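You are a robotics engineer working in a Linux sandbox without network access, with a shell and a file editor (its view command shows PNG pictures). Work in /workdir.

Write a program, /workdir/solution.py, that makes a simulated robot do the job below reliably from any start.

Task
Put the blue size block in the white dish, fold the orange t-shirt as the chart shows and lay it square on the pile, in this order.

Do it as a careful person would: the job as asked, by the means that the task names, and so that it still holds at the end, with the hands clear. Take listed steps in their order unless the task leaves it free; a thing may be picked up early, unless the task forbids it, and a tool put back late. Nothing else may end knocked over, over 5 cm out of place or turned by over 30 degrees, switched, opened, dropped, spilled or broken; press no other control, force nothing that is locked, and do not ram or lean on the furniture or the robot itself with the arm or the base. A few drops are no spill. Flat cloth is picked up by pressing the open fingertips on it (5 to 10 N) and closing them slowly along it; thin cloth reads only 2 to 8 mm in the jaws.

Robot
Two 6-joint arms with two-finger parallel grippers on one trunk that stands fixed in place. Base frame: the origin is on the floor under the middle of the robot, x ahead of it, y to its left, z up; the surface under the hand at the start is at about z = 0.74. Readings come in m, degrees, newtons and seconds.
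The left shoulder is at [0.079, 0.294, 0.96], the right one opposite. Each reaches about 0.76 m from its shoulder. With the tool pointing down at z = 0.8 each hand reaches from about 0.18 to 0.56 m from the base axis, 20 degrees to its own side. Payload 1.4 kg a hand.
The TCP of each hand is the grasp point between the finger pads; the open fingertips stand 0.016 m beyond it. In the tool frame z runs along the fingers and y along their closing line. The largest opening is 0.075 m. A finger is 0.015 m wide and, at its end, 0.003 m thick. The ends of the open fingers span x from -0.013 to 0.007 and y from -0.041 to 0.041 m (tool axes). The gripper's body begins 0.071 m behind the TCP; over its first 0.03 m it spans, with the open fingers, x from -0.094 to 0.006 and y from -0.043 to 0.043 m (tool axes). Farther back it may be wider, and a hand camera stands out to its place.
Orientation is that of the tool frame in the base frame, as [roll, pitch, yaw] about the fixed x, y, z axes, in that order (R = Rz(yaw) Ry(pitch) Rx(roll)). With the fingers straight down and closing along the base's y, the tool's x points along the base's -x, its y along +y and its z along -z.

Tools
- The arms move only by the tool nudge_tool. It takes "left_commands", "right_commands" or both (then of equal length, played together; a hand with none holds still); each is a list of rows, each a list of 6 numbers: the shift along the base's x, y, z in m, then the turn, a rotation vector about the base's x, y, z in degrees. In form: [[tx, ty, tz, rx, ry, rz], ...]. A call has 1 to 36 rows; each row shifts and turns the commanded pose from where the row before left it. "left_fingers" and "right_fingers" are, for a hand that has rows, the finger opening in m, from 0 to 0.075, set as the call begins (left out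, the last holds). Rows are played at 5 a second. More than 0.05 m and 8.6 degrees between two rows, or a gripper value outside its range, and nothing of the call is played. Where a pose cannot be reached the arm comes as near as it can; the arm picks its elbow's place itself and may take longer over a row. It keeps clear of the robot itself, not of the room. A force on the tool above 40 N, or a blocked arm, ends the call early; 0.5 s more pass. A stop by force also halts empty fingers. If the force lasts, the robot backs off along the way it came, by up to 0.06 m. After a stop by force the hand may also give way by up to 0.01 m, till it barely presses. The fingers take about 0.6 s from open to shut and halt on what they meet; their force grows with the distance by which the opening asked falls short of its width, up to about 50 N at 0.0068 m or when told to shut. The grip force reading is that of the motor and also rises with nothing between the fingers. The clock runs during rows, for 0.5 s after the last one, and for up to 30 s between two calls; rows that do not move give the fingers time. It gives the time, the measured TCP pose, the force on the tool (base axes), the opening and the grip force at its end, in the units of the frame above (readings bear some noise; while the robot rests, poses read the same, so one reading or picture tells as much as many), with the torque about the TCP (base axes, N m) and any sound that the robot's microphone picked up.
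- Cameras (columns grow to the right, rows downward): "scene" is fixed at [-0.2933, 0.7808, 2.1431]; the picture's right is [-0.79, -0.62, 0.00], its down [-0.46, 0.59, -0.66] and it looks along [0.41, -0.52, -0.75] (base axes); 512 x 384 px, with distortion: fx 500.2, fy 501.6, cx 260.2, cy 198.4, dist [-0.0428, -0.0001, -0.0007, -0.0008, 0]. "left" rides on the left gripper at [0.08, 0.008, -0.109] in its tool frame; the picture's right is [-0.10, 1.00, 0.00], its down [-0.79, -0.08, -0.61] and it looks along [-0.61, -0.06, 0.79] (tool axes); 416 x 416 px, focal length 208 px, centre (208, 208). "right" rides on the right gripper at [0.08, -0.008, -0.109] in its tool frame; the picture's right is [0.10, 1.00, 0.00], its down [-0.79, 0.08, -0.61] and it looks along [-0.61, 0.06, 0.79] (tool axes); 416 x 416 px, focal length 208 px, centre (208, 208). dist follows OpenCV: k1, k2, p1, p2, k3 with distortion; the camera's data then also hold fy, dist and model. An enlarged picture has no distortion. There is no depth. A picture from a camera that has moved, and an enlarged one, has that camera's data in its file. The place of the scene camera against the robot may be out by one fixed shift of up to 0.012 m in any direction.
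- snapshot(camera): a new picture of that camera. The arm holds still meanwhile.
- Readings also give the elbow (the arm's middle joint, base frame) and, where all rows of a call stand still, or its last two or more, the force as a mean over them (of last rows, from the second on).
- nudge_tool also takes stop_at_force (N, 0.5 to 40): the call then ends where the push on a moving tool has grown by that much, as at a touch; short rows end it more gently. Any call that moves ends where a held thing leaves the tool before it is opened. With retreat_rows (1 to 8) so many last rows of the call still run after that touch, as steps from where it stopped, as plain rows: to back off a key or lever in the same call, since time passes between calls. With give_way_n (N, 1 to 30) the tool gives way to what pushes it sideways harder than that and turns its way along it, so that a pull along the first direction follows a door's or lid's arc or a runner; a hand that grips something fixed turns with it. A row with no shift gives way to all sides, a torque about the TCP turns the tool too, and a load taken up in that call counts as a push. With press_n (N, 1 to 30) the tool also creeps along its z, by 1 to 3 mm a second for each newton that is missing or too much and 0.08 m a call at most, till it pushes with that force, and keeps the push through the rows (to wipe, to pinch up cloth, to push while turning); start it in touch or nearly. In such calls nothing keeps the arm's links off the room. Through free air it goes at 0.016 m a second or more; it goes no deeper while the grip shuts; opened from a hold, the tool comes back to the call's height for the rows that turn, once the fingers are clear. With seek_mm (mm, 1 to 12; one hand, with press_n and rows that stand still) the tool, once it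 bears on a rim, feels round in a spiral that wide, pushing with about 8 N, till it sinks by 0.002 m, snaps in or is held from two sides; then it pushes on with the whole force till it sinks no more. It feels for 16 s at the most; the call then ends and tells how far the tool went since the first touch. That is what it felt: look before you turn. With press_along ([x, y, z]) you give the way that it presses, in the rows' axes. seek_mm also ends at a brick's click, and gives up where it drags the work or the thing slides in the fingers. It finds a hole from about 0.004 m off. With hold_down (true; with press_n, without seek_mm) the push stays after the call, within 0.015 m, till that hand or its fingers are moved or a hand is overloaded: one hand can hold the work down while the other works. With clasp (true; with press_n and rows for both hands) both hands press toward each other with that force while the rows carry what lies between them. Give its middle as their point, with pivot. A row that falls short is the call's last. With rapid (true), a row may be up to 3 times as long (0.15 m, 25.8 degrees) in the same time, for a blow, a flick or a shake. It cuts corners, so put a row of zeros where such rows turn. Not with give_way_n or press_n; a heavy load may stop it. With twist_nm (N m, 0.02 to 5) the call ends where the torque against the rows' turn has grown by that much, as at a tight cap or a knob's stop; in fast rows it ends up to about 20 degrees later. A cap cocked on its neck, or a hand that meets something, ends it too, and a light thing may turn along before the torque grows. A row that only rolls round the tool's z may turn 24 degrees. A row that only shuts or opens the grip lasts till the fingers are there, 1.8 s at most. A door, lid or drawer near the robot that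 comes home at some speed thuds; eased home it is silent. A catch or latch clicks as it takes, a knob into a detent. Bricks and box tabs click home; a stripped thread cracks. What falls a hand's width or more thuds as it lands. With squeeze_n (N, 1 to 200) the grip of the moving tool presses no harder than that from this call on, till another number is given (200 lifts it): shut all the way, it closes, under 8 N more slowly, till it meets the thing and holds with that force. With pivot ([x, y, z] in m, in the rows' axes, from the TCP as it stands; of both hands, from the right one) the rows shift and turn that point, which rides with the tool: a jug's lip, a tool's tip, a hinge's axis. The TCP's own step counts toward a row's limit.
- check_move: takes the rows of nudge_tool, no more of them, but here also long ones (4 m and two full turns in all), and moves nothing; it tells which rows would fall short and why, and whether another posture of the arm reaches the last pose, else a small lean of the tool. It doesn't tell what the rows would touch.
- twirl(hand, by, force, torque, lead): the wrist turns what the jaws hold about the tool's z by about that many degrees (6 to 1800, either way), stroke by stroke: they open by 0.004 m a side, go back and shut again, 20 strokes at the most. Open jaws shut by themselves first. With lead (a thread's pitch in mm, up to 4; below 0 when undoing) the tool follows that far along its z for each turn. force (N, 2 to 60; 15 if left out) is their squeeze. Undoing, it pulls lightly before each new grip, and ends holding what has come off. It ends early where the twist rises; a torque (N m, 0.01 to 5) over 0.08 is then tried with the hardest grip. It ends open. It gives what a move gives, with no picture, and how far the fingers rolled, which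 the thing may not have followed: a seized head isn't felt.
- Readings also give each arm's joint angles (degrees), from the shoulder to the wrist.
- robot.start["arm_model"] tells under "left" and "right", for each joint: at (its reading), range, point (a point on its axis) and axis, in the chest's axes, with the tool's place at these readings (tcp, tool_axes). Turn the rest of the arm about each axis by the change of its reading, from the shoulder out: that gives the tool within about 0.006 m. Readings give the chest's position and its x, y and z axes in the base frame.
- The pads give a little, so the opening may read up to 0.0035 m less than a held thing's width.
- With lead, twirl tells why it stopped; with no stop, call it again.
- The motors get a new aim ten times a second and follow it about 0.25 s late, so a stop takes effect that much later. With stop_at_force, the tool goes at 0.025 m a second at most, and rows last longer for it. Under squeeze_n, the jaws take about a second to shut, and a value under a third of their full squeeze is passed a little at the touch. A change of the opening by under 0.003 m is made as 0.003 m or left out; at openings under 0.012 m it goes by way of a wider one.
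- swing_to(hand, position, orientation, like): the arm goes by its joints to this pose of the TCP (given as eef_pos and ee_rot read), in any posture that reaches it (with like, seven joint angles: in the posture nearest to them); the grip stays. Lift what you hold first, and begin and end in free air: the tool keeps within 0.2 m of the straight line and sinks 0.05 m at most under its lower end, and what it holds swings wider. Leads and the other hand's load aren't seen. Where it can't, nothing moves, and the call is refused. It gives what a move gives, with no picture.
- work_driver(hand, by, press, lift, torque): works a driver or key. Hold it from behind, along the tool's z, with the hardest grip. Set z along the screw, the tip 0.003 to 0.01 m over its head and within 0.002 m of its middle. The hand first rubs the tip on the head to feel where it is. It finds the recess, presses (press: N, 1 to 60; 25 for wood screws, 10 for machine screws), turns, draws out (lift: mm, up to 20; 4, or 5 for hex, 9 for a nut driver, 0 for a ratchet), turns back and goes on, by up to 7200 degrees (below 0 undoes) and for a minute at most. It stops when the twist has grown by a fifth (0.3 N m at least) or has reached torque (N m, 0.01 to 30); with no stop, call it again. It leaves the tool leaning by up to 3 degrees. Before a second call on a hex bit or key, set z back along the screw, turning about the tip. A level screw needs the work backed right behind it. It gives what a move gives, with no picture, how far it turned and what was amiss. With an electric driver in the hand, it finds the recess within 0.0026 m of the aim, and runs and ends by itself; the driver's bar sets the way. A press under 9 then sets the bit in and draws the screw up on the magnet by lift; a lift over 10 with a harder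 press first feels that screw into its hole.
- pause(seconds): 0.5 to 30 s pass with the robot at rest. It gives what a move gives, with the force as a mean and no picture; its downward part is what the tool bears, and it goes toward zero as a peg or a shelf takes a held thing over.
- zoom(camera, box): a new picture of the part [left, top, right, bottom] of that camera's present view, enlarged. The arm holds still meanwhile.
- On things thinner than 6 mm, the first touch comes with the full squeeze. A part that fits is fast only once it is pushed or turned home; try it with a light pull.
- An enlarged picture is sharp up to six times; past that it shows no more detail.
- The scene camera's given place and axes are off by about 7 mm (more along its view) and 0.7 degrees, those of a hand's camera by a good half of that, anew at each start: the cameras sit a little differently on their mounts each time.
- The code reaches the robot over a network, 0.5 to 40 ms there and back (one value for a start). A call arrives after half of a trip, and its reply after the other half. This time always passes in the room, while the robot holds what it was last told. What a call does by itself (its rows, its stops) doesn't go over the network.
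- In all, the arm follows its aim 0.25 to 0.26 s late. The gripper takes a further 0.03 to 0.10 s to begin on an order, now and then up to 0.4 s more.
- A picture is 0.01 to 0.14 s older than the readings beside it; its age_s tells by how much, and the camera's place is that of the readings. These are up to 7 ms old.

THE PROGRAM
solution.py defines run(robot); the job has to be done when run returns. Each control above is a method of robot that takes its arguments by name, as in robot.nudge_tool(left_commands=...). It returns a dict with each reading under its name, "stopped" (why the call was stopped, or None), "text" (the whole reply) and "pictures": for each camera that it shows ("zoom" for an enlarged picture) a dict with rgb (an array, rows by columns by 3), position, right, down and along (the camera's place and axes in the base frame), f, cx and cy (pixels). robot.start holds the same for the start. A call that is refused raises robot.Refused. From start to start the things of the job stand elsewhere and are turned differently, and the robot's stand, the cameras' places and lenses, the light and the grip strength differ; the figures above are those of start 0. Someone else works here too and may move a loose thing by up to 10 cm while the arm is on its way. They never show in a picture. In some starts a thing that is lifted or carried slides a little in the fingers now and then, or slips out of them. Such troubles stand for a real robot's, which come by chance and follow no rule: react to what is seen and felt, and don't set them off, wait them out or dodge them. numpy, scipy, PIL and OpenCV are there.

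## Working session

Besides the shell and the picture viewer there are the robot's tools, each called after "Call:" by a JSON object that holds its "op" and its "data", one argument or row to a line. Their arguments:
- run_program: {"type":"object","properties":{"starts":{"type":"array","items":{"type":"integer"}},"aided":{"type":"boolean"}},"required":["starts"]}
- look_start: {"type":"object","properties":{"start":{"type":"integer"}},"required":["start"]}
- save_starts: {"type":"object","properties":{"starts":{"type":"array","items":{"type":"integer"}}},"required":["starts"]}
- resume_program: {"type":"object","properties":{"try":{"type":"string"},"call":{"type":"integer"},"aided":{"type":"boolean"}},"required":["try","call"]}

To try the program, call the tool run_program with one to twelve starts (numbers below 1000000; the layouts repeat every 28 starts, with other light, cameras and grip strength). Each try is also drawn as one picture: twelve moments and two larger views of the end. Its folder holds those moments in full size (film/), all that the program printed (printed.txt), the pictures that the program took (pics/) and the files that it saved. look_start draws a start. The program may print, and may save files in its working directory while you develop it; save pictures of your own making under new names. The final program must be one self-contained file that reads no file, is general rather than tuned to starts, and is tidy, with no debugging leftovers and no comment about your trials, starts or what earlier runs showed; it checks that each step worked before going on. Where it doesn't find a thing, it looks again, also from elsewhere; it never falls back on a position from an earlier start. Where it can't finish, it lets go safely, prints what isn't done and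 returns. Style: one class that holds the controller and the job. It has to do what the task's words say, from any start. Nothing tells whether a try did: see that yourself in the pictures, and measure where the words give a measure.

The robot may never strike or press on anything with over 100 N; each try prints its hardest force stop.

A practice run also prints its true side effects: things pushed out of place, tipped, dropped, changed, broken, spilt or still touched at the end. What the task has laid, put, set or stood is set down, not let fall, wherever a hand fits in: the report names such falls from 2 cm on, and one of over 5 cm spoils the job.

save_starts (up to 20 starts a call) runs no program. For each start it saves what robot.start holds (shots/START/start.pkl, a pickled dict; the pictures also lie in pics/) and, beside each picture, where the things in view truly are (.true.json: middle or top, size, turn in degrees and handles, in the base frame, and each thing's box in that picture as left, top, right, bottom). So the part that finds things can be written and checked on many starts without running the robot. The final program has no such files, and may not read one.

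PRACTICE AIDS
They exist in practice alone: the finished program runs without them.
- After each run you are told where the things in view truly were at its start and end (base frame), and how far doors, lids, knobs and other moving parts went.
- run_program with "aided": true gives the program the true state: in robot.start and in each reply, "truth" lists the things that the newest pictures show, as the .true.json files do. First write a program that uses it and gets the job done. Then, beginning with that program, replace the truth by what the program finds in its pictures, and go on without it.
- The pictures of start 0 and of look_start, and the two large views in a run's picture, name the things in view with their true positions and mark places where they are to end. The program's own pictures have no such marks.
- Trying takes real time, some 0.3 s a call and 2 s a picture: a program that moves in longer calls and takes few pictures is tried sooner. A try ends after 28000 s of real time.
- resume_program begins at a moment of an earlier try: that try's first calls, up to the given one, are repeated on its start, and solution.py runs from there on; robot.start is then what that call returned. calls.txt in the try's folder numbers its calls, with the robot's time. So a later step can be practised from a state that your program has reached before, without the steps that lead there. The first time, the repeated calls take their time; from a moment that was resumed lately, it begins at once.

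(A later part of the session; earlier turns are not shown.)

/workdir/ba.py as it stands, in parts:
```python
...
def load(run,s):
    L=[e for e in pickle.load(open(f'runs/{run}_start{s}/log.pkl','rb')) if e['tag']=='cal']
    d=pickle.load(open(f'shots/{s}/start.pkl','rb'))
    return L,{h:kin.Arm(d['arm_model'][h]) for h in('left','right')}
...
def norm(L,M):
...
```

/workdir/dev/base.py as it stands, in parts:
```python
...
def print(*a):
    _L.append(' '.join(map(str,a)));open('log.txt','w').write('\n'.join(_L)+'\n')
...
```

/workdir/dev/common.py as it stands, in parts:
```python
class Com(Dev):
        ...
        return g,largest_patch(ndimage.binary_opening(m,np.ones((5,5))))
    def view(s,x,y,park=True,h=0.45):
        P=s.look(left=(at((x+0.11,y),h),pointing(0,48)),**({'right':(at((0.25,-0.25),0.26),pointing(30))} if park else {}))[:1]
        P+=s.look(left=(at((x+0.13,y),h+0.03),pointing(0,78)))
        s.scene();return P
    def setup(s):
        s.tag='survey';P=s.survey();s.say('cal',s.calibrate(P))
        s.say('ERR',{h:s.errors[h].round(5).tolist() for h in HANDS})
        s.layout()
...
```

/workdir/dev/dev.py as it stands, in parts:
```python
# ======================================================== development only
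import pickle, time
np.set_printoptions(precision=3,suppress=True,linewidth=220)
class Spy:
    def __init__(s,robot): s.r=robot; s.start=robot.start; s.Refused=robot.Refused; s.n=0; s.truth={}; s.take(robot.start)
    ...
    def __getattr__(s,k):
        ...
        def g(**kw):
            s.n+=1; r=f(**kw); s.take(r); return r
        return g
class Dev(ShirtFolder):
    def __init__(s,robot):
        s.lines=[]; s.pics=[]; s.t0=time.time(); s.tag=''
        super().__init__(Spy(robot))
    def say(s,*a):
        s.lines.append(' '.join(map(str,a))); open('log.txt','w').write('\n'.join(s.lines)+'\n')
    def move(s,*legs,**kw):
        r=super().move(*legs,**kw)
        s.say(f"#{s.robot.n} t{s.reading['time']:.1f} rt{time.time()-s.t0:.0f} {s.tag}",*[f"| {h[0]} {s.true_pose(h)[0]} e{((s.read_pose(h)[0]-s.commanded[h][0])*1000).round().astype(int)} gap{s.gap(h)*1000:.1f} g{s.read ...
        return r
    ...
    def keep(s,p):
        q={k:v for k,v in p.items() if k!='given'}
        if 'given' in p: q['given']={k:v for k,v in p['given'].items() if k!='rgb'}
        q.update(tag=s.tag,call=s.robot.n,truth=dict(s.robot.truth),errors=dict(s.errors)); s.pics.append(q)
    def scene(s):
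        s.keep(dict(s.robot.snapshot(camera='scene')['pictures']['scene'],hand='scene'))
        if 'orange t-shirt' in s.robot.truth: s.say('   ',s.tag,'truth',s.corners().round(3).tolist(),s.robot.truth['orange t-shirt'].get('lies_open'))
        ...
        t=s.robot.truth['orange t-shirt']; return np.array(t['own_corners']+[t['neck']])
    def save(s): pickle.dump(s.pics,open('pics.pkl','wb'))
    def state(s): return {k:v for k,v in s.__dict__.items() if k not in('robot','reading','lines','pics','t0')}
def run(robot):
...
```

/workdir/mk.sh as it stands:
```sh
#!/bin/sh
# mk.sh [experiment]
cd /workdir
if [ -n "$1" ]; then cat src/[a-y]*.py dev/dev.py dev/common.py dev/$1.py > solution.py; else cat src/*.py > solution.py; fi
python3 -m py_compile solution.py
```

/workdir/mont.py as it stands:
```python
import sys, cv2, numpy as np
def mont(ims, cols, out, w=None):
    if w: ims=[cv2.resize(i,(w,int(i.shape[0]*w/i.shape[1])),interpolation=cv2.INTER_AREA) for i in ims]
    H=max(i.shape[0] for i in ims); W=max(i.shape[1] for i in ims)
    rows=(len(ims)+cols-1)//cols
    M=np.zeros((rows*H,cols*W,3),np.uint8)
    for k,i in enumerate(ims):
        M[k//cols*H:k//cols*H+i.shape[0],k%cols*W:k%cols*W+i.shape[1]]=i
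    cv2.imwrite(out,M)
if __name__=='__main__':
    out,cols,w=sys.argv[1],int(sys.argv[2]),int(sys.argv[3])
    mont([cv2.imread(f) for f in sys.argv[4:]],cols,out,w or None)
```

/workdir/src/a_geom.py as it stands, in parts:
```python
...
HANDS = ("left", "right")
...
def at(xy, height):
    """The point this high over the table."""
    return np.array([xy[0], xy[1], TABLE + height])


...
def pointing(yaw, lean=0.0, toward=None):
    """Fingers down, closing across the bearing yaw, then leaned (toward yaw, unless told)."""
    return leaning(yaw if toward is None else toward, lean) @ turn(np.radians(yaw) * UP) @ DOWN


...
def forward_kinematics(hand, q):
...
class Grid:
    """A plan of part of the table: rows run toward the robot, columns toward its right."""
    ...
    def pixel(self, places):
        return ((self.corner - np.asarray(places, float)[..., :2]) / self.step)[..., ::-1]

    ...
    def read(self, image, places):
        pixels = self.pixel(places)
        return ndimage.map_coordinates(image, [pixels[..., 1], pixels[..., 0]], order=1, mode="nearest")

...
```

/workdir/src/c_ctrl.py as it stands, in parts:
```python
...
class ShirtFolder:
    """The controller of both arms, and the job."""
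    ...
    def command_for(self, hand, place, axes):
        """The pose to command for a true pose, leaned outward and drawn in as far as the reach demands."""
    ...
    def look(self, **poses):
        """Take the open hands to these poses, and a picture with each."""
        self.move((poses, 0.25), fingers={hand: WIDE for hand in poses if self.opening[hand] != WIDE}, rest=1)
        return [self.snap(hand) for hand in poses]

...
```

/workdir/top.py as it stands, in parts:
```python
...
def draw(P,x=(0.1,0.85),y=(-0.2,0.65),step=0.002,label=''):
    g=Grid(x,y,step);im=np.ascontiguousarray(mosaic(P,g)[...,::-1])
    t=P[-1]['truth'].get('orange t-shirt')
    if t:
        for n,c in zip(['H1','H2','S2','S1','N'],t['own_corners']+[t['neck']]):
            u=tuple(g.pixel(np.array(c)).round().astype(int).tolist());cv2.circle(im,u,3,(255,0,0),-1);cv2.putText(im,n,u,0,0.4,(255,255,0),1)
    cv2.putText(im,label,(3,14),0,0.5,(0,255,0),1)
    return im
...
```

```bash
cd /workdir; for s in 6 16 2 0; do echo == $s; sed -n '/^edge/,$p' runs/008_start$s/log.txt | cut -c1-230 | grep -v -E "hang|stretch truth|tip truth|survey"; done; python3 top.py v/a.png 008 tip,laid,flat 6 0.0028
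```

```text
== 6
edge 0.22 ye -0.009307747497742089
#25 t28.3 rt45 S1 | l [0.304 0.445 1.017] e[ 2  1 -3] gap75.0 g0 | r [ 0.249 -0.278  0.999] e[-1  2  0] gap75.0 g0 
#26 t31.6 rt53 S1 | l [0.405 0.291 0.756] e[ 1 -1  6] gap35.1 g0 | r [ 0.249 -0.278  0.999] e[-1  2 -1] gap75.0 g0 
#27 t37.5 rt91 S1 | l [0.406 0.292 0.756] e[1 0 6] gap3.9 g6 | r [ 0.249 -0.278  0.999] e[-1  2 -1] gap75.0 g0  left_mean force: [-1.65, 0.07, 4.23] right_mean force: [0.96, 0.7, 0.83]
#29 t49.2 rt178 tip | l [0.379 0.499 0.94 ] e[-1 -1  0] gap2.4 g54 | r [0.359 0.037 0.958] e[ 0 -4 -1] gap75.0 g0 
tip [0.349 0.035] 71.10026515860416
#32 t52.1 rt203 tip | l [0.379 0.5   0.94 ] e[-1 -1  0] gap2.4 g54 | r [0.357 0.057 0.76 ] e[1 1 9] gap35.1 g0 
#33 t53.2 rt241 tip | l [0.379 0.5   0.94 ] e[-1 -1  0] gap2.4 g54 | r [0.357 0.057 0.759] e[1 1 7] gap2.4 g54  left_mean force: [-0.64, -0.97, -0.37] right_mean force: [-1.21, -1.8, 1.44]
#34 t56.0 rt281 stretch | l [0.3   0.631 1.117] e[ 2 -9 -3] gap2.4 g54 | r [0.28  0.116 1.117] e[ 0  5 -3] gap2.4 g54 
w 0.5105460769505442
#36 t57.3 rt302 lay | l [0.238 0.683 1.088] e[ 0 -8 -2] gap2.4 g53 | r [0.221 0.182 1.086] e[ 0  1 -3] gap2.4 g54 
#37 t61.3 rt334 lay | l [0.668 0.408 0.777] e[-4 -2 -4] gap2.4 g54 | r [0.333 0.038 0.785] e[2 7 5] gap2.4 g54 
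#38 t63.3 rt344 lay | l [0.671 0.41  0.896] e[ 0  0 -4] gap75.0 g0 | r [0.329 0.03  0.896] e[-1  0 -4] gap75.0 g0 
var 0
#39 t65.6 rt347 laid | l [0.53  0.271 1.189] e[ 0  0 -1] gap75.0 g0 | r [ 0.253 -0.25   1.   ] e[3 0 0] gap75.0 g0 
#42 t67.2 rt350 laid | l [0.551 0.272 1.217] e[ 1  0 -3] gap75.0 g0 | r [ 0.253 -0.25   1.   ] e[3 0 0] gap75.0 g0 
    laid truth [[0.326, 0.338, 0.748], [0.32, 0.016, 0.744], [0.243, 0.287, 0.741], [0.649, 0.41, 0.756], [0.454, 0.458, 0.742]] 0.58
#45 t71.2 rt364 H1 | l [0.339 0.325 0.76 ] e[ 2 -1  2] gap19.8 g0 | r [ 0.253 -0.25   1.   ] e[2 0 0] gap75.0 g0 
#46 t77.1 rt398 H1 | l [0.339 0.325 0.76 ] e[1 0 1] gap0.0 g1 | r [ 0.253 -0.25   1.   ] e[2 0 0] gap75.0 g0  left_mean force: [0.72, -0.17, 1.11] right_mean force: [1.05, 0.48, 0.64]
from [0.338 0.326] to [0.619 0.091]
#47 t80.7 rt407 lift | l [0.358 0.307 0.826] e[-2  0 -3] gap0.0 g0 | r [0.367 0.124 0.9  ] e[-1 -2 -1] gap75.0 g0 
    lift truth [[0.326, 0.342, 0.746], [0.32, 0.016, 0.744], [0.243, 0.287, 0.741], [0.649, 0.41, 0.756], [0.454, 0.458, 0.742]] 0.58
#50 t84.7 rt411 over | l [0.618 0.092 0.776] e[-1  1  1] gap0.0 g0 | r [ 0.248 -0.249  0.999] e[-2  1 -1] gap75.0 g0 
#51 t86.6 rt413 over | l [0.62  0.09  0.898] e[ 0 -2 -3] gap75.0 g0 | r [ 0.248 -0.249  0.999] e[-2  1 -1] gap75.0 g0 
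#52 t88.9 rt415 flat | l [0.568 0.271 1.186] e[-2  1 -4] gap75.0 g0 | r [ 0.248 -0.249  0.999] e[-2  1 -1] gap75.0 g0 
#55 t90.5 rt417 flat | l [0.592 0.272 1.216] e[ 1  0 -4] gap75.0 g0 | r [ 0.248 -0.249  0.999] e[-2  1 -1] gap75.0 g0 
    flat truth [[0.326, 0.342, 0.746], [0.32, 0.016, 0.744], [0.243, 0.287, 0.741], [0.649, 0.41, 0.756], [0.454, 0.458, 0.742]] 0.58
== 16
edge 0.17 ye -0.0605670642931532
#25 t28.2 rt45 S1 | l [0.304 0.451 1.018] e[ 4  1 -3] gap75.0 g0 | r [ 0.252 -0.278  1.   ] e[2 2 0] gap75.0 g0 
#26 t31.8 rt53 S1 | l [0.387 0.308 0.757] e[1 1 7] gap35.0 g0 | r [ 0.252 -0.278  1.   ] e[1 2 0] gap75.0 g0 
#27 t33.7 rt65 S1 | l [0.387 0.309 0.757] e[1 2 7] gap2.8 g60 | r [ 0.252 -0.278  1.   ] e[1 2 0] gap75.0 g0  left_mean force: [-0.78, 0.19, 4.48] right_mean force: [1.41, 0.15, 1.08]
#29 t44.4 rt148 tip | l [0.38  0.479 0.94 ] e[-1 -1  0] gap2.3 g60 | r [0.36  0.019 0.963] e[ 0 -1  4] gap75.0 g0 
tip [0.328 0.039] 64.42870384728002
#32 t47.3 rt174 tip | l [0.38  0.479 0.94 ] e[-1 -1  0] gap2.2 g60 | r [0.338 0.061 0.761] e[ 1  2 11] gap35.0 g0 
#33 t49.0 rt188 tip | l [0.38  0.479 0.94 ] e[-1 -1  0] gap2.2 g60 | r [0.338 0.062 0.762] e[0 3 8] gap2.4 g60  left_mean force: [0.5, 0.1, 0.31] right_mean force: [3.11, 3.94, 2.13]
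#34 t51.7 rt240 stretch | l [0.298 0.579 1.113] e[ -1 -10  -6] gap2.3 g60 | r [0.281 0.068 1.118] e[ 1  8 -2] gap2.4 g60 
w 0.5067924517969302
#36 t53.1 rt262 lay | l [0.238 0.629 1.088] e[ 0 -7 -2] gap2.2 g60 | r [0.221 0.133 1.089] e[0 3 0] gap2.3 g59 
#37 t56.5 rt304 lay | l [0.663 0.353 0.774] e[-5 -3 -5] gap2.2 g60 | r [ 0.334 -0.014  0.783] e[3 6 2] gap2.3 g59 
#38 t58.8 rt322 lay | l [0.669 0.355 0.896] e[-1 -1 -4] gap74.8 g0 | r [ 0.329 -0.02   0.895] e[-1  1 -5] gap75.0 g0 
var 1
#39 t61.2 rt326 laid | l [0.53  0.219 1.191] e[-1 -1  1] gap74.8 g0 | r [ 0.251 -0.248  1.   ] e[1 2 0] gap75.0 g0 
#42 t62.7 rt328 laid | l [0.552 0.219 1.219] e[ 2  0 -1] gap74.8 g0 | r [ 0.251 -0.248  1.   ] e[1 2 0] gap75.0 g0 
    laid truth [[0.323, 0.277, 0.757], [0.3, -0.019, 0.747], [0.241, 0.23, 0.741], [0.656, 0.354, 0.764], [0.453, 0.4, 0.742]] 0.59
#45 t66.9 rt337 H1 | l [0.337 0.259 0.759] e[ 1 -2  6] gap39.8 g0 | r [ 0.251 -0.248  1.   ] e[0 2 0] gap75.0 g0 
#46 t72.9 rt382 H1 | l [0.338 0.26  0.759] e[ 1 -1  6] gap4.4 g20 | r [ 0.251 -0.248  1.   ] e[0 2 0] gap75.0 g0  left_mean force: [-0.14, -0.37, 5.28] right_mean force: [1.0, 0.75, 0.58]
from [0.337 0.261] to [ 0.611 -0.001]
#47 t76.0 rt408 lift | l [0.357 0.243 0.826] e[-2  3 -4] gap4.3 g20 | r [0.365 0.057 0.899] e[-1 -3  0] gap75.0 g0 
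    lift truth [[0.345, 0.256, 0.826], [0.295, -0.016, 0.747], [0.246, 0.224, 0.748], [0.647, 0.361, 0.763], [0.446, 0.371, 0.743]] 0.52
#50 t79.8 rt430 over | l [0.608 0.004 0.775] e[-3  4  0] gap4.3 g20 | r [ 0.248 -0.248  0.998] e[-2  2 -1] gap75.0 g0 
#51 t82.7 rt445 over | l [0.612 0.002 0.895] e[ 1  3 -5] gap75.0 g0 | r [ 0.248 -0.248  0.999] e[-2  2 -1] gap75.0 g0 
#52 t85.0 rt450 flat | l [0.573 0.219 1.19 ] e[ 3  0 -1] gap75.0 g0 | r [ 0.248 -0.248  0.999] e[-2  2 -1] gap75.0 g0 
#55 t86.6 rt452 flat | l [0.593 0.219 1.219] e[ 3  0 -1] gap75.0 g0 | r [ 0.248 -0.248  0.999] e[-2  2 -1] gap75.0 g0 
    flat truth [[0.605, 0.003, 0.775], [0.372, -0.072, 0.769], [0.518, 0.06, 0.786], [0.678, 0.304, 0.781], [0.57, 0.137, 0.759]] 0.4
== 2
edge 0.27 ye -0.05443322880312987
#25 t28.3 rt44 S1 | l [0.305 0.452 1.02 ] e[2 1 0] gap75.1 g0 | r [ 0.251 -0.279  1.   ] e[1 1 0] gap75.1 g0 
#26 t32.1 rt51 S1 | l [0.55  0.321 0.757] e[1 1 6] gap35.1 g0 | r [ 0.251 -0.279  1.   ] e[1 1 0] gap75.1 g0 
#27 t34.0 rt64 S1 | l [0.55  0.322 0.756] e[2 2 7] gap2.6 g53 | r [ 0.251 -0.279  1.   ] e[1 1 0] gap75.1 g0  left_mean force: [-3.47, 0.49, 1.73] right_mean force: [0.44, 0.49, 0.27]
#29 t45.2 rt144 tip | l [0.41  0.477 0.943] e[ 0 -3  3] gap2.3 g53 | r [0.389 0.017 0.959] e[-1 -3 -1] gap75.1 g0 
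tip [0.396 0.012] 85.67962688574099
#32 t48.3 rt170 tip | l [0.41  0.477 0.943] e[ 0 -3  3] gap2.3 g53 | r [0.399 0.036 0.76 ] e[ 1  2 10] gap35.1 g0 
#33 t49.5 rt183 tip | l [0.41  0.477 0.943] e[ 0 -3  3] gap2.3 g53 | r [0.398 0.036 0.76 ] e[0 2 7] gap2.9 g53  left_mean force: [0.15, -0.22, 0.32] right_mean force: [0.63, 0.65, 2.16]
#34 t52.4 rt214 stretch | l [0.298 0.588 1.119] e[-1 -7 -1] gap2.3 g53 | r [0.282 0.071 1.117] e[ 2  5 -3] gap2.9 g53 
w 0.5120854270998996
#36 t53.8 rt254 lay | l [0.25  0.64  1.089] e[ 1 -7  0] gap2.3 g53 | r [0.231 0.139 1.093] e[1 3 3] gap2.6 g53 
#37 t57.3 rt304 lay | l [0.709 0.363 0.778] e[-4 -2 -3] gap2.3 g53 | r [ 0.374 -0.009  0.784] e[4 5 5] gap2.6 g52 
#38 t59.3 rt316 lay | l [0.714 0.363 0.901] e[ 1 -3  1] gap74.5 g0 | r [ 0.37  -0.015  0.896] e[ 0 -1 -4] gap74.8 g0 
var 2
#39 t61.7 rt319 laid | l [0.571 0.227 1.188] e[ 0  1 -1] gap74.5 g0 | r [ 0.25  -0.246  0.999] e[ 0  3 -1] gap74.8 g0 
#42 t63.3 rt322 laid | l [0.592 0.227 1.219] e[ 2  2 -1] gap74.5 g0 | r [ 0.25  -0.247  0.999] e[ 0  3 -1] gap74.8 g0 
    laid truth [[0.368, 0.279, 0.751], [0.362, -0.036, 0.747], [0.263, 0.296, 0.738], [0.727, 0.368, 0.76], [0.511, 0.422, 0.742]] 0.62
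#45 t68.0 rt331 H1 | l [0.369 0.26  0.759] e[2 1 3] gap29.6 g0 | r [ 0.25  -0.247  0.999] e[ 0  3 -1] gap74.8 g0 
#46 t73.9 rt365 H1 | l [0.371 0.259 0.76 ] e[4 0 3] gap2.6 g18 | r [ 0.25  -0.247  0.999] e[ 0  3 -1] gap74.8 g0  left_mean force: [-0.9, 0.84, 1.87] right_mean force: [0.95, 0.69, 0.62]
from [0.368 0.259] to [0.642 0.011]
#47 t77.1 rt382 lift | l [0.39  0.24  0.826] e[ 0  2 -4] gap2.6 g18 | r [0.398 0.057 0.901] e[ 1 -1  1] gap74.8 g0 
    lift truth [[0.396, 0.259, 0.824], [0.362, -0.037, 0.747], [0.26, 0.296, 0.736], [0.727, 0.368, 0.76], [0.51, 0.42, 0.742]] 0.63
#50 t80.9 rt414 over | l [0.641 0.012 0.777] e[-1  1  2] gap2.6 g18 | r [ 0.247 -0.247  0.998] e[-3  3 -2] gap74.8 g0 
#51 t83.8 rt426 over | l [0.647 0.011 0.903] e[4 1 2] gap75.1 g0 | r [ 0.247 -0.247  0.998] e[-3  3 -2] gap74.8 g0 
#52 t87.2 rt431 flat | l [0.611 0.224 1.185] e[ 1 -2 -5] gap75.1 g0 | r [ 0.247 -0.247  0.998] e[-3  3 -2] gap74.8 g0 
#55 t88.8 rt434 flat | l [0.632 0.226 1.216] e[ 2  0 -5] gap75.1 g0 | r [ 0.247 -0.247  0.998] e[-3  3 -2] gap74.8 g0 
    flat truth [[0.608, -0.019, 0.755], [0.367, -0.058, 0.752], [0.26, 0.296, 0.736], [0.715, 0.362, 0.755], [0.51, 0.42, 0.742]] 0.89
== 0
edge 0.12000000000000001 ye 0.0705667711968701
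#25 t28.8 rt46 S1 | l [0.305 0.447 1.019] e[ 1  0 -1] gap75.0 g0 | r [ 0.251 -0.279  1.   ] e[ 1  1 -1] gap75.0 g0 
#26 t31.9 rt55 S1 | l [0.298 0.272 0.758] e[2 0 8] gap35.1 g0 | r [ 0.251 -0.279  0.999] e[ 1  1 -1] gap75.0 g0 
#27 t33.9 rt69 S1 | l [0.297 0.272 0.758] e[1 0 7] gap2.9 g50 | r [ 0.251 -0.279  1.   ] e[ 1  1 -1] gap75.0 g0  left_mean force: [-0.21, 0.22, 9.17] right_mean force: [0.29, -0.12, 0.31]
#29 t44.2 rt155 tip | l [0.379 0.578 0.94 ] e[-1 -2  0] gap2.7 g50 | r [0.361 0.119 0.961] e[ 1 -1  1] gap75.0 g0 
tip [0.349 0.117] 77.26818975053699
#32 t47.1 rt181 tip | l [0.379 0.578 0.94 ] e[-1 -2  0] gap2.7 g50 | r [0.355 0.14  0.762] e[ 0  1 12] gap35.1 g0 
#33 t48.3 rt191 tip | l [0.379 0.578 0.94 ] e[-1 -2  0] gap2.7 g50 | r [0.355 0.142 0.763] e[2 3 8] gap1.9 g50  left_mean force: [-2.29, -2.17, -0.89] right_mean force: [-2.01, -2.78, 1.59]
#34 t51.1 rt246 stretch | l [0.301 0.714 1.115] e[ 3 -6 -6] gap2.7 g50 | r [0.283 0.193 1.116] e[ 2  2 -4] gap1.9 g50 
w 0.5163440985635062
#36 t52.6 rt264 lay | l [0.241 0.771 1.086] e[ 2 -6 -4] gap2.7 g50 | r [0.222 0.26  1.091] e[ 2 -1  1] gap1.9 g50 
#37 t56.6 rt315 lay | l [0.674 0.493 0.778] e[-2 -2 -2] gap2.5 g50 | r [0.333 0.116 0.784] e[3 5 4] gap1.9 g50 
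#38 t58.8 rt330 lay | l [0.675 0.494 0.897] e[-1  0 -3] gap74.5 g0 | r [0.33  0.11  0.899] e[ 0  0 -1] gap75.0 g0 
var 3
#39 t61.7 rt334 laid | l [0.532 0.352 1.187] e[ 1  2 -3] gap74.5 g0 | r [ 0.252 -0.249  1.   ] e[3 1 0] gap75.0 g0 
#42 t63.3 rt337 laid | l [0.552 0.351 1.217] e[ 2  1 -3] gap74.5 g0 | r [ 0.253 -0.25   1.   ] e[3 0 0] gap75.0 g0 
    laid truth [[0.338, 0.419, 0.748], [0.317, 0.13, 0.744], [0.238, 0.412, 0.741], [0.674, 0.505, 0.765], [0.482, 0.551, 0.745]] 0.61
#45 t67.4 rt345 H1 | l [0.35  0.404 0.76 ] e[1 1 3] gap29.8 g0 | r [ 0.253 -0.25   1.   ] e[3 0 0] gap75.0 g0 
#46 t68.7 rt362 H1 | l [0.351 0.404 0.76 ] e[2 2 3] gap2.7 g50 | r [ 0.253 -0.25   1.   ] e[3 0 0] gap75.0 g0  left_mean force: [-0.04, 0.08, 3.04] right_mean force: [1.23, 0.67, 0.57]
from [0.349 0.403] to [0.621 0.144]
#47 t72.9 rt386 lift | l [0.369 0.382 0.826] e[-2  0 -4] gap2.7 g50 | r [0.382 0.202 0.904] e[ 3 -1  4] gap75.0 g0 
    lift truth [[0.354, 0.399, 0.819], [0.311, 0.137, 0.744], [0.24, 0.412, 0.741], [0.672, 0.51, 0.761], [0.48, 0.551, 0.745]] 0.6
#50 t77.6 rt419 over | l [0.618 0.146 0.775] e[-3  2  0] gap2.7 g50 | r [ 0.25  -0.248  1.001] e[1 2 2] gap75.0 g0 
#51 t79.5 rt427 over | l [0.623 0.143 0.898] e[ 2  0 -3] gap74.8 g0 | r [ 0.25  -0.248  1.001] e[1 2 1] gap75.0 g0 
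#52 t81.9 rt430 flat | l [0.57  0.351 1.188] e[ 0  1 -2] gap74.8 g0 | r [ 0.25  -0.248  1.001] e[0 2 1] gap75.0 g0 
#55 t83.5 rt432 flat | l [0.591 0.35  1.217] e[ 1 -1 -3] gap74.8 g0 | r [ 0.25  -0.248  1.001] e[0 2 1] gap75.0 g0 
    flat truth [[0.612, 0.162, 0.771], [0.408, 0.069, 0.757], [0.256, 0.381, 0.748], [0.676, 0.481, 0.764], [0.488, 0.531, 0.742]] 0.82
```

View /workdir/v/a.png

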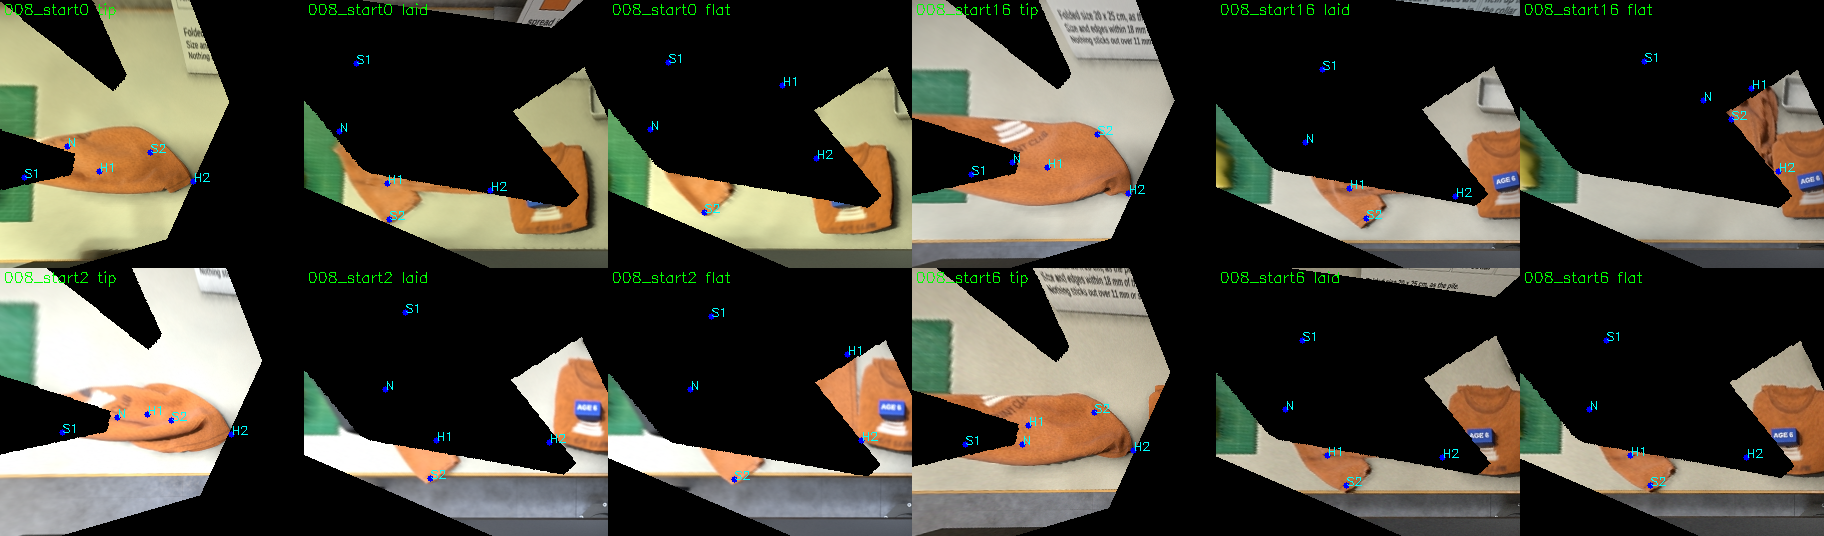

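```bash
cd /workdir && cat > raw.py <<'EOF'
import sys,pickle,glob,cv2,numpy as np
from mont import mont
out,run,tags,hands=sys.argv[1:5];cols=int(sys.argv[5]);w=int(sys.argv[6])
ims=[]
for r in run.split(','):
  for d in sorted(glob.glob(f'runs/{r}' if 'start' in r else f'runs/{r}_*')):
    for p in pickle.load(open(d+'/pics.pkl','rb')):
        if (tags=='*' or p['tag'] in tags.split(',')) and p['hand'] in hands.split(','):
            im=np.ascontiguousarray(p['rgb'][...,::-1]);cv2.putText(im,f"{d[5:]} {p['tag']} #{p['call']}",(3,14),0,0.5,(0,255,0),1);ims.append(im)
mont(ims,cols,out,w or None)
EOF
python3 raw.py v/a.png 008_start2,008_start0 laid,lift,flat scene 3 512;python3 raw.py v/b.png 008 lift right 4 416
```

```text
(no output)
```

View /workdir/v/a.png

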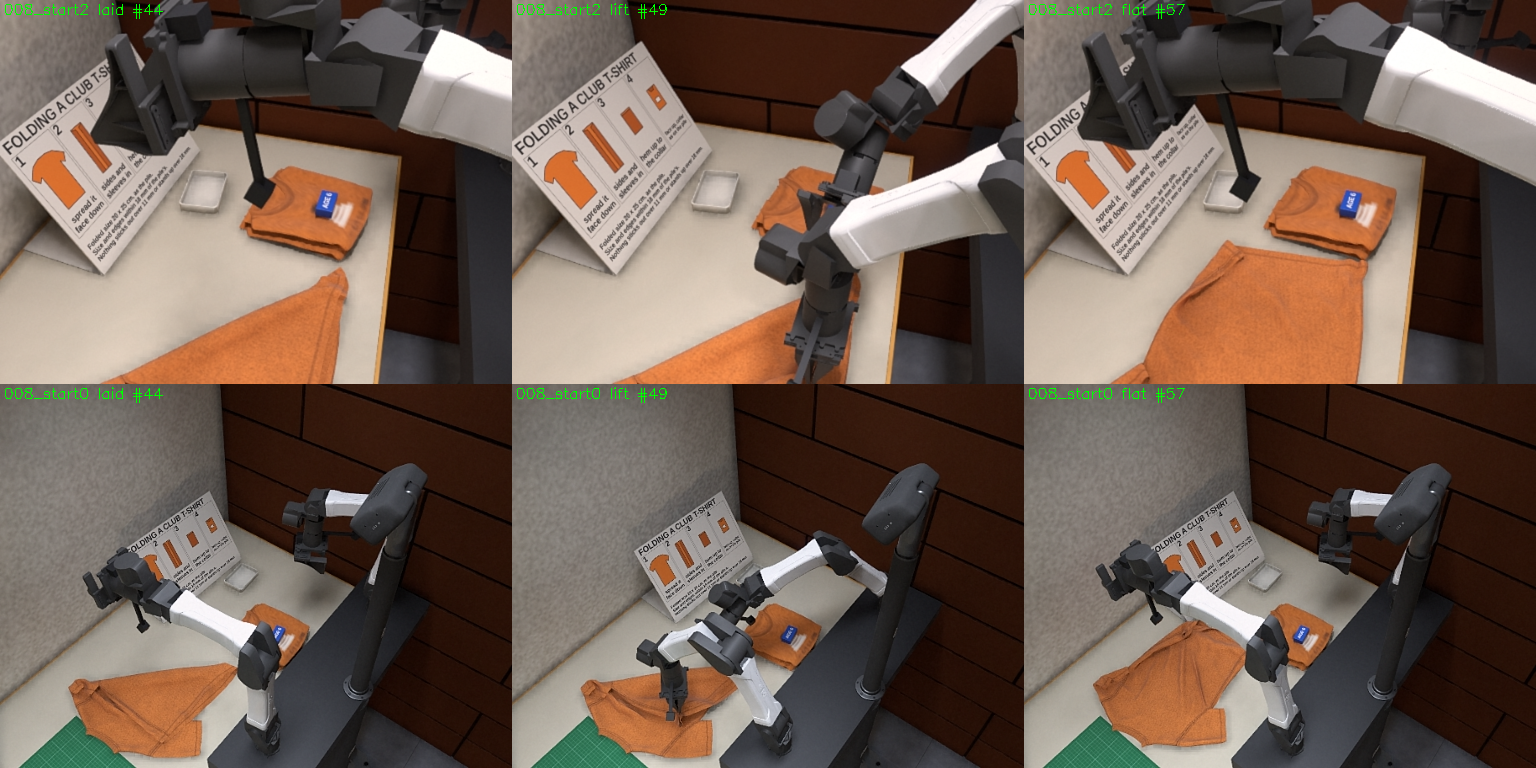

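View /workdir/v/b.png

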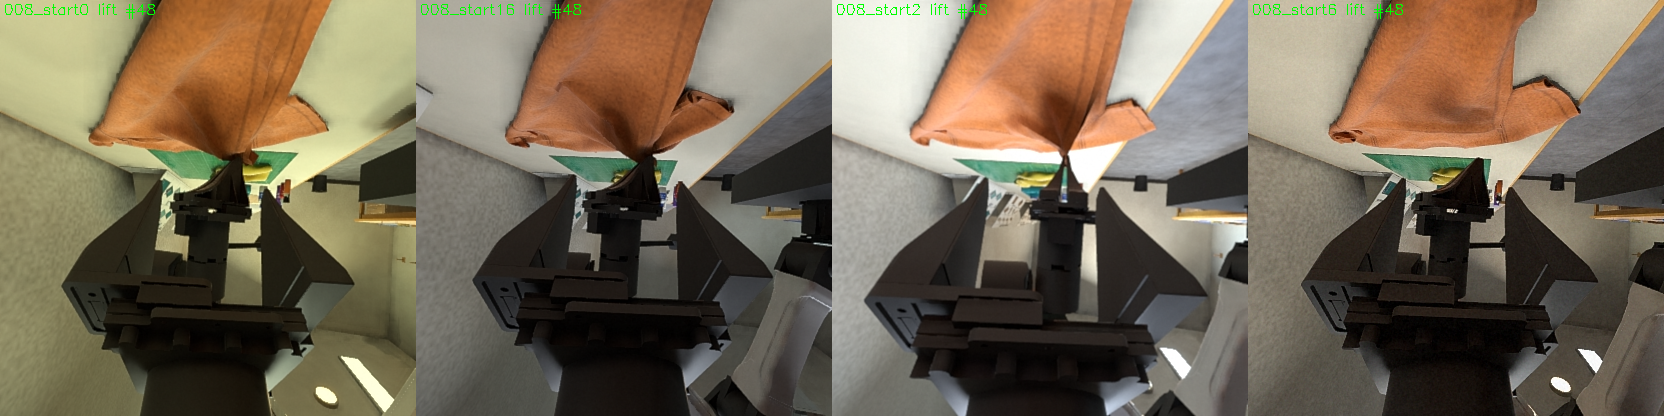

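```bash
cd /workdir
python3 - <<'EOF'
s=open('/workdir/dev/dev.py').read()
s=s.replace("""        super().__init__(Spy(robot))
""","""        s.states={}
        super().__init__(Spy(robot))
        s.resumed=False
        for st in (pickle.loads(base64.b64decode(STATES)) if STATES else []):
            if robot.start['time']>0 and np.linalg.norm(st['pos']-np.r_[robot.start['left_eef_pos'],robot.start['right_eef_pos']])<0.002 and abs(st['time']-robot.start['time'])<3:
                s.__dict__.update(st['state']);s.robot.truth={**st['truth'],**s.robot.truth};s.robot.n=st['n'];s.resumed=True
        assert s.resumed or robot.start['time']==0
    def mark(s):
        s.states[s.robot.n]=pickle.loads(pickle.dumps(dict(state=s.state(),truth=s.robot.truth,n=s.robot.n,time=s.reading['time'],pos=np.r_[s.reading['left_eef_pos'],s.reading['right_eef_pos']])))
""")
s=s.replace("import pickle, time","import pickle, time, base64\nSTATES=b''")
s=s.replace("        return r\n    def snap","        s.mark()\n        return r\n    def snap")
s=s.replace("s.pics.append(q)","s.pics.append(q); s.mark()")
s=s.replace("def save(s): pickle.dump(s.pics,open('pics.pkl','wb'))","def save(s): pickle.dump(s.pics,open('pics.pkl','wb')); pickle.dump(s.states,open('states.pkl','wb'))")
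s=s.replace("('robot','reading','lines','pics','t0')","('robot','reading','lines','pics','t0','states','resumed')")
s=s.replace("if not any(k in l for k in (","if not any(k in l for k in ('mean force',")
open('/workdir/dev/dev.py','w').write(s)
s=open('/workdir/dev/common.py').read()
a=s.index("    def view(");b=s.index("    def setup(")
s=s[:a]+'''    def view(s,x,y,span=0.14):
        P=s.look(left=(at((x-0.14,y-span*0.5),0.31),pointing(0)),right=(at((0.25,-0.28),0.26),pointing(30)))[:1]
        P+=s.look(left=(at((x+0.0,y),0.30),pointing(0)))
        P+=s.look(left=(at((x-0.10,y+span),0.31),pointing(0)))
        s.scene();return P
'''+s[b:]
open('/workdir/dev/common.py','w').write(s)
EOF
cat > emb.py <<'EOF'
"""emb.py run:call ... : embed saved states into solution.py for resume_program"""
import sys,pickle,base64
L=[]
for a in sys.argv[1:]:
    r,c=a.split(':');L.append(pickle.load(open(f'/workdir/runs/{r}/states.pkl','rb'))[int(c)])
s=open('/workdir/solution.py').read().replace("STATES=b''","STATES="+repr(base64.b64encode(pickle.dumps(L))))
open('/workdir/solution.py','w').write(s)
EOF
python3 - <<'EOF'
# states for run 008 (not saved then)
import pickle,numpy as np
exec(open('/workdir/src/a_geom.py').read());exec(open('/workdir/src/c_ctrl.py').read())
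for st,t,edge,ye in ((2,88.8,0.27,-0.0544),(0,83.5,0.12,0.0706)):
    P=pickle.load(open(f'/workdir/runs/008_start{st}/pics.pkl','rb'))
    L=[p for p in P if p['hand']=='left'][-1];R=[p for p in P if p['hand']=='right'][-1]
    o=ShirtFolder.__new__(ShirtFolder);o.errors=L['errors'];xs=max(edge-0.01,0.22)
    aim={'left':(at((xs+0.24+0.13,ye+0.28),0.48),pointing(0,78)),'right':(at((0.25,-0.25),0.26),pointing(30))}
    com={h:o.command_for(h,*aim[h]) for h in HANDS}
    pos=np.r_[forward_kinematics('left',L['joints'])[0],forward_kinematics('right',R['joints'])[0]];print(pos,com['left'][0],com['right'][0])
    pickle.dump({57:dict(state=dict(errors=o.errors,aim=aim,commanded=com,edge=edge,ye=ye,xs=xs),truth=L['truth'],n=57,time=t,pos=pos)},open(f'/workdir/runs/008_start{st}/states.pkl','wb'))
EOF
sed -i 's/<0.002 and abs/<0.006 and abs/' dev/dev.py
cat > dev/e7.py <<'EOF'
class Exp(Com):
    def go(s):
        s.tag='flat';s.view(s.xs+0.24,s.ye+0.26)
EOF
./mk.sh e7; python3 emb.py 008_start2:57 008_start0:57
```

```text
[ 0.62933064  0.22431944  1.21631653  0.24556711 -0.24729925  0.99605388] [0.62693417 0.22417458 1.2206438 ] [ 0.24826006 -0.25032278  0.99793953]
[ 0.58092745  0.35055667  1.23015742  0.24931623 -0.24481339  1.00106149] [0.57957626 0.35143553 1.23298671] [ 0.24902744 -0.24706881  0.99973753]
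```

Call:
{"op": "resume_program", "data": {
  "try": "008_start2",
  "call": 57,
  "aided": true
}}

```text
start 2: the program ran to its end; ended at 95 s after 8 calls; force stops 0; side effects: none; picture: runs/009_start2/film.png
truly, at the start (base frame, m): blue size block middle [0.42, -0.168, 0.791], turned -93.0 degrees; white dish top [0.694, -0.183, 0.744], turned -83.0 degrees; orange t-shirt middle [0.589, 0.2, 0.762], its own corners (two of the hem, then the upper outer ends) [[0.545, 0.216, 0.746], [0.565, 0.216, 0.741], [0.603, 0.121, 0.741], [0.555, 0.345, 0.743]], the middle of its top edge [0.678, 0.215, 0.742], 21% lying open; folded orange t-shirt middle [0.454, -0.176, 0.771], turned -97.0 degrees; folded orange t-shirt middle [0.463, -0.18, 0.75], turned -100.0 degrees; white dish middle [0.694, -0.183, 0.751], turned -83.0 degrees
truly, at the end (base frame, m): blue size block middle [0.42, -0.168, 0.791], turned -93.0 degrees; white dish top [0.694, -0.183, 0.744], turned -83.0 degrees; orange t-shirt middle [0.515, 0.202, 0.744], its own corners (two of the hem, then the upper outer ends) [[0.608, -0.019, 0.755], [0.367, -0.058, 0.752], [0.26, 0.296, 0.736], [0.715, 0.362, 0.755]], the middle of its top edge [0.51, 0.42, 0.742], 89% lying open; folded orange t-shirt middle [0.454, -0.176, 0.771], turned -97.0 degrees; folded orange t-shirt middle [0.463, -0.18, 0.75], turned -100.0 degrees
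```

Call:
{"op": "resume_program", "data": {
  "try": "008_start0",
  "call": 57,
  "aided": true
}}

```text
start 0: the program ran to its end; ended at 90 s after 8 calls; force stops 0; side effects: none; picture: runs/010_start0/film.png
truly, at the start (base frame, m): blue size block middle [0.284, -0.052, 0.791], turned -78.0 degrees; white dish top [0.57, -0.211, 0.744], turned -86.0 degrees; orange t-shirt middle [0.4, 0.198, 0.762], its own corners (two of the hem, then the upper outer ends) [[0.355, 0.185, 0.746], [0.371, 0.196, 0.741], [0.457, 0.143, 0.741], [0.287, 0.295, 0.743]], the middle of its top edge [0.463, 0.262, 0.742], 21% lying open; folded orange t-shirt middle [0.319, -0.051, 0.771], turned -83.0 degrees; folded orange t-shirt middle [0.331, -0.041, 0.75], turned -85.0 degrees; white dish middle [0.57, -0.211, 0.751], turned -86.0 degrees; folding chart middle [0.741, -0.091, 0.873], turned -92.0 degrees
truly, at the end (base frame, m): blue size block middle [0.284, -0.052, 0.791], turned -78.0 degrees; white dish top [0.57, -0.211, 0.744], turned -86.0 degrees; orange t-shirt middle [0.518, 0.318, 0.746], its own corners (two of the hem, then the upper outer ends) [[0.612, 0.162, 0.771], [0.408, 0.069, 0.757], [0.256, 0.381, 0.748], [0.676, 0.481, 0.764]], the middle of its top edge [0.488, 0.531, 0.742], 82% lying open; folded orange t-shirt middle [0.319, -0.051, 0.771], turned -83.0 degrees; folded orange t-shirt middle [0.331, -0.041, 0.75], turned -85.0 degrees; yellow cloth middle [0.377, 0.719, 0.757], its own corners [[0.457, 0.797, 0.743], [0.441, 0.756, 0.743], [0.286, 0.663, 0.743], [0.302, 0.802, 0.743]], 35% lying open; white dish middle [0.57, -0.211, 0.751], turned -86.0 degrees
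```

```bash
cd /workdir; ls -lt runs | head -4; cat runs/009*/log.txt runs/010*/log.txt; tail -3 runs/009*/calls.txt
```

```text
total 116
drwxr-xr-x 4 agent agent 4096 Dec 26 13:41 010_start0
drwxr-xr-x 4 agent agent 4096 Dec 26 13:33 009_start2
drwxr-xr-x 4 agent agent 4096 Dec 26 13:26 008_start0
#58 t91.7 rt2 flat | l [0.361 0.138 1.052] e[1 2 2] gap75.1 g0 | r [ 0.251 -0.277  1.   ] e[0 3 0] gap74.8 g0 
#61 t93.3 rt5 flat | l [0.501 0.206 1.043] e[0 0 3] gap75.1 g0 | r [ 0.251 -0.277  1.   ] e[0 3 0] gap74.8 g0 
#63 t94.9 rt7 flat | l [0.402 0.346 1.051] e[2 1 1] gap75.1 g0 | r [ 0.251 -0.277  1.   ] e[0 3 0] gap74.8 g0 
    flat truth [[0.608, -0.019, 0.755], [0.367, -0.058, 0.752], [0.26, 0.296, 0.736], [0.715, 0.362, 0.755], [0.51, 0.42, 0.742]] 0.89
#58 t86.4 rt2 flat | l [0.321 0.262 1.049] e[ 1  2 -1] gap74.8 g0 | r [ 0.251 -0.279  1.   ] e[1 1 1] gap75.0 g0 
#61 t88.0 rt5 flat | l [0.46  0.331 1.04 ] e[0 0 0] gap74.8 g0 | r [ 0.251 -0.279  1.   ] e[1 1 0] gap75.0 g0 
#63 t89.5 rt7 flat | l [0.362 0.472 1.049] e[ 1  1 -1] gap74.8 g0 | r [ 0.251 -0.279  1.   ] e[1 1 0] gap75.0 g0 
    flat truth [[0.612, 0.162, 0.771], [0.408, 0.069, 0.757], [0.256, 0.381, 0.748], [0.676, 0.481, 0.764], [0.488, 0.531, 0.742]] 0.82
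63 94.9 s nudge_tool
64 94.9 s snapshot
65 95.0 s snapshot
```

```bash
cd /workdir
python3 - <<'EOF'
from top import *
ims=[]
for r,y0 in (('009_start2',-0.12),('010_start0',0.0)):
    A=pickle.load(open(f'runs/{r}/pics.pkl','rb'))
    P=[p for p in A if p['hand']=='left']
    X,Y=(0.2,0.8),(y0,y0+0.62)
    im=draw(P,x=X,y=Y,step=0.0008);g=Grid(X,Y,0.0008)
    for x in np.arange(0.2,0.81,0.05):
        for y in np.arange(-0.1,0.66,0.05):
            u=tuple(g.pixel([x,y]).round().astype(int).tolist());cv2.circle(im,u,1,(0,0,0),-1)
    ims.append(im)
mont(ims,2,'v/b.png')
EOF
```

```text
(no output)
```

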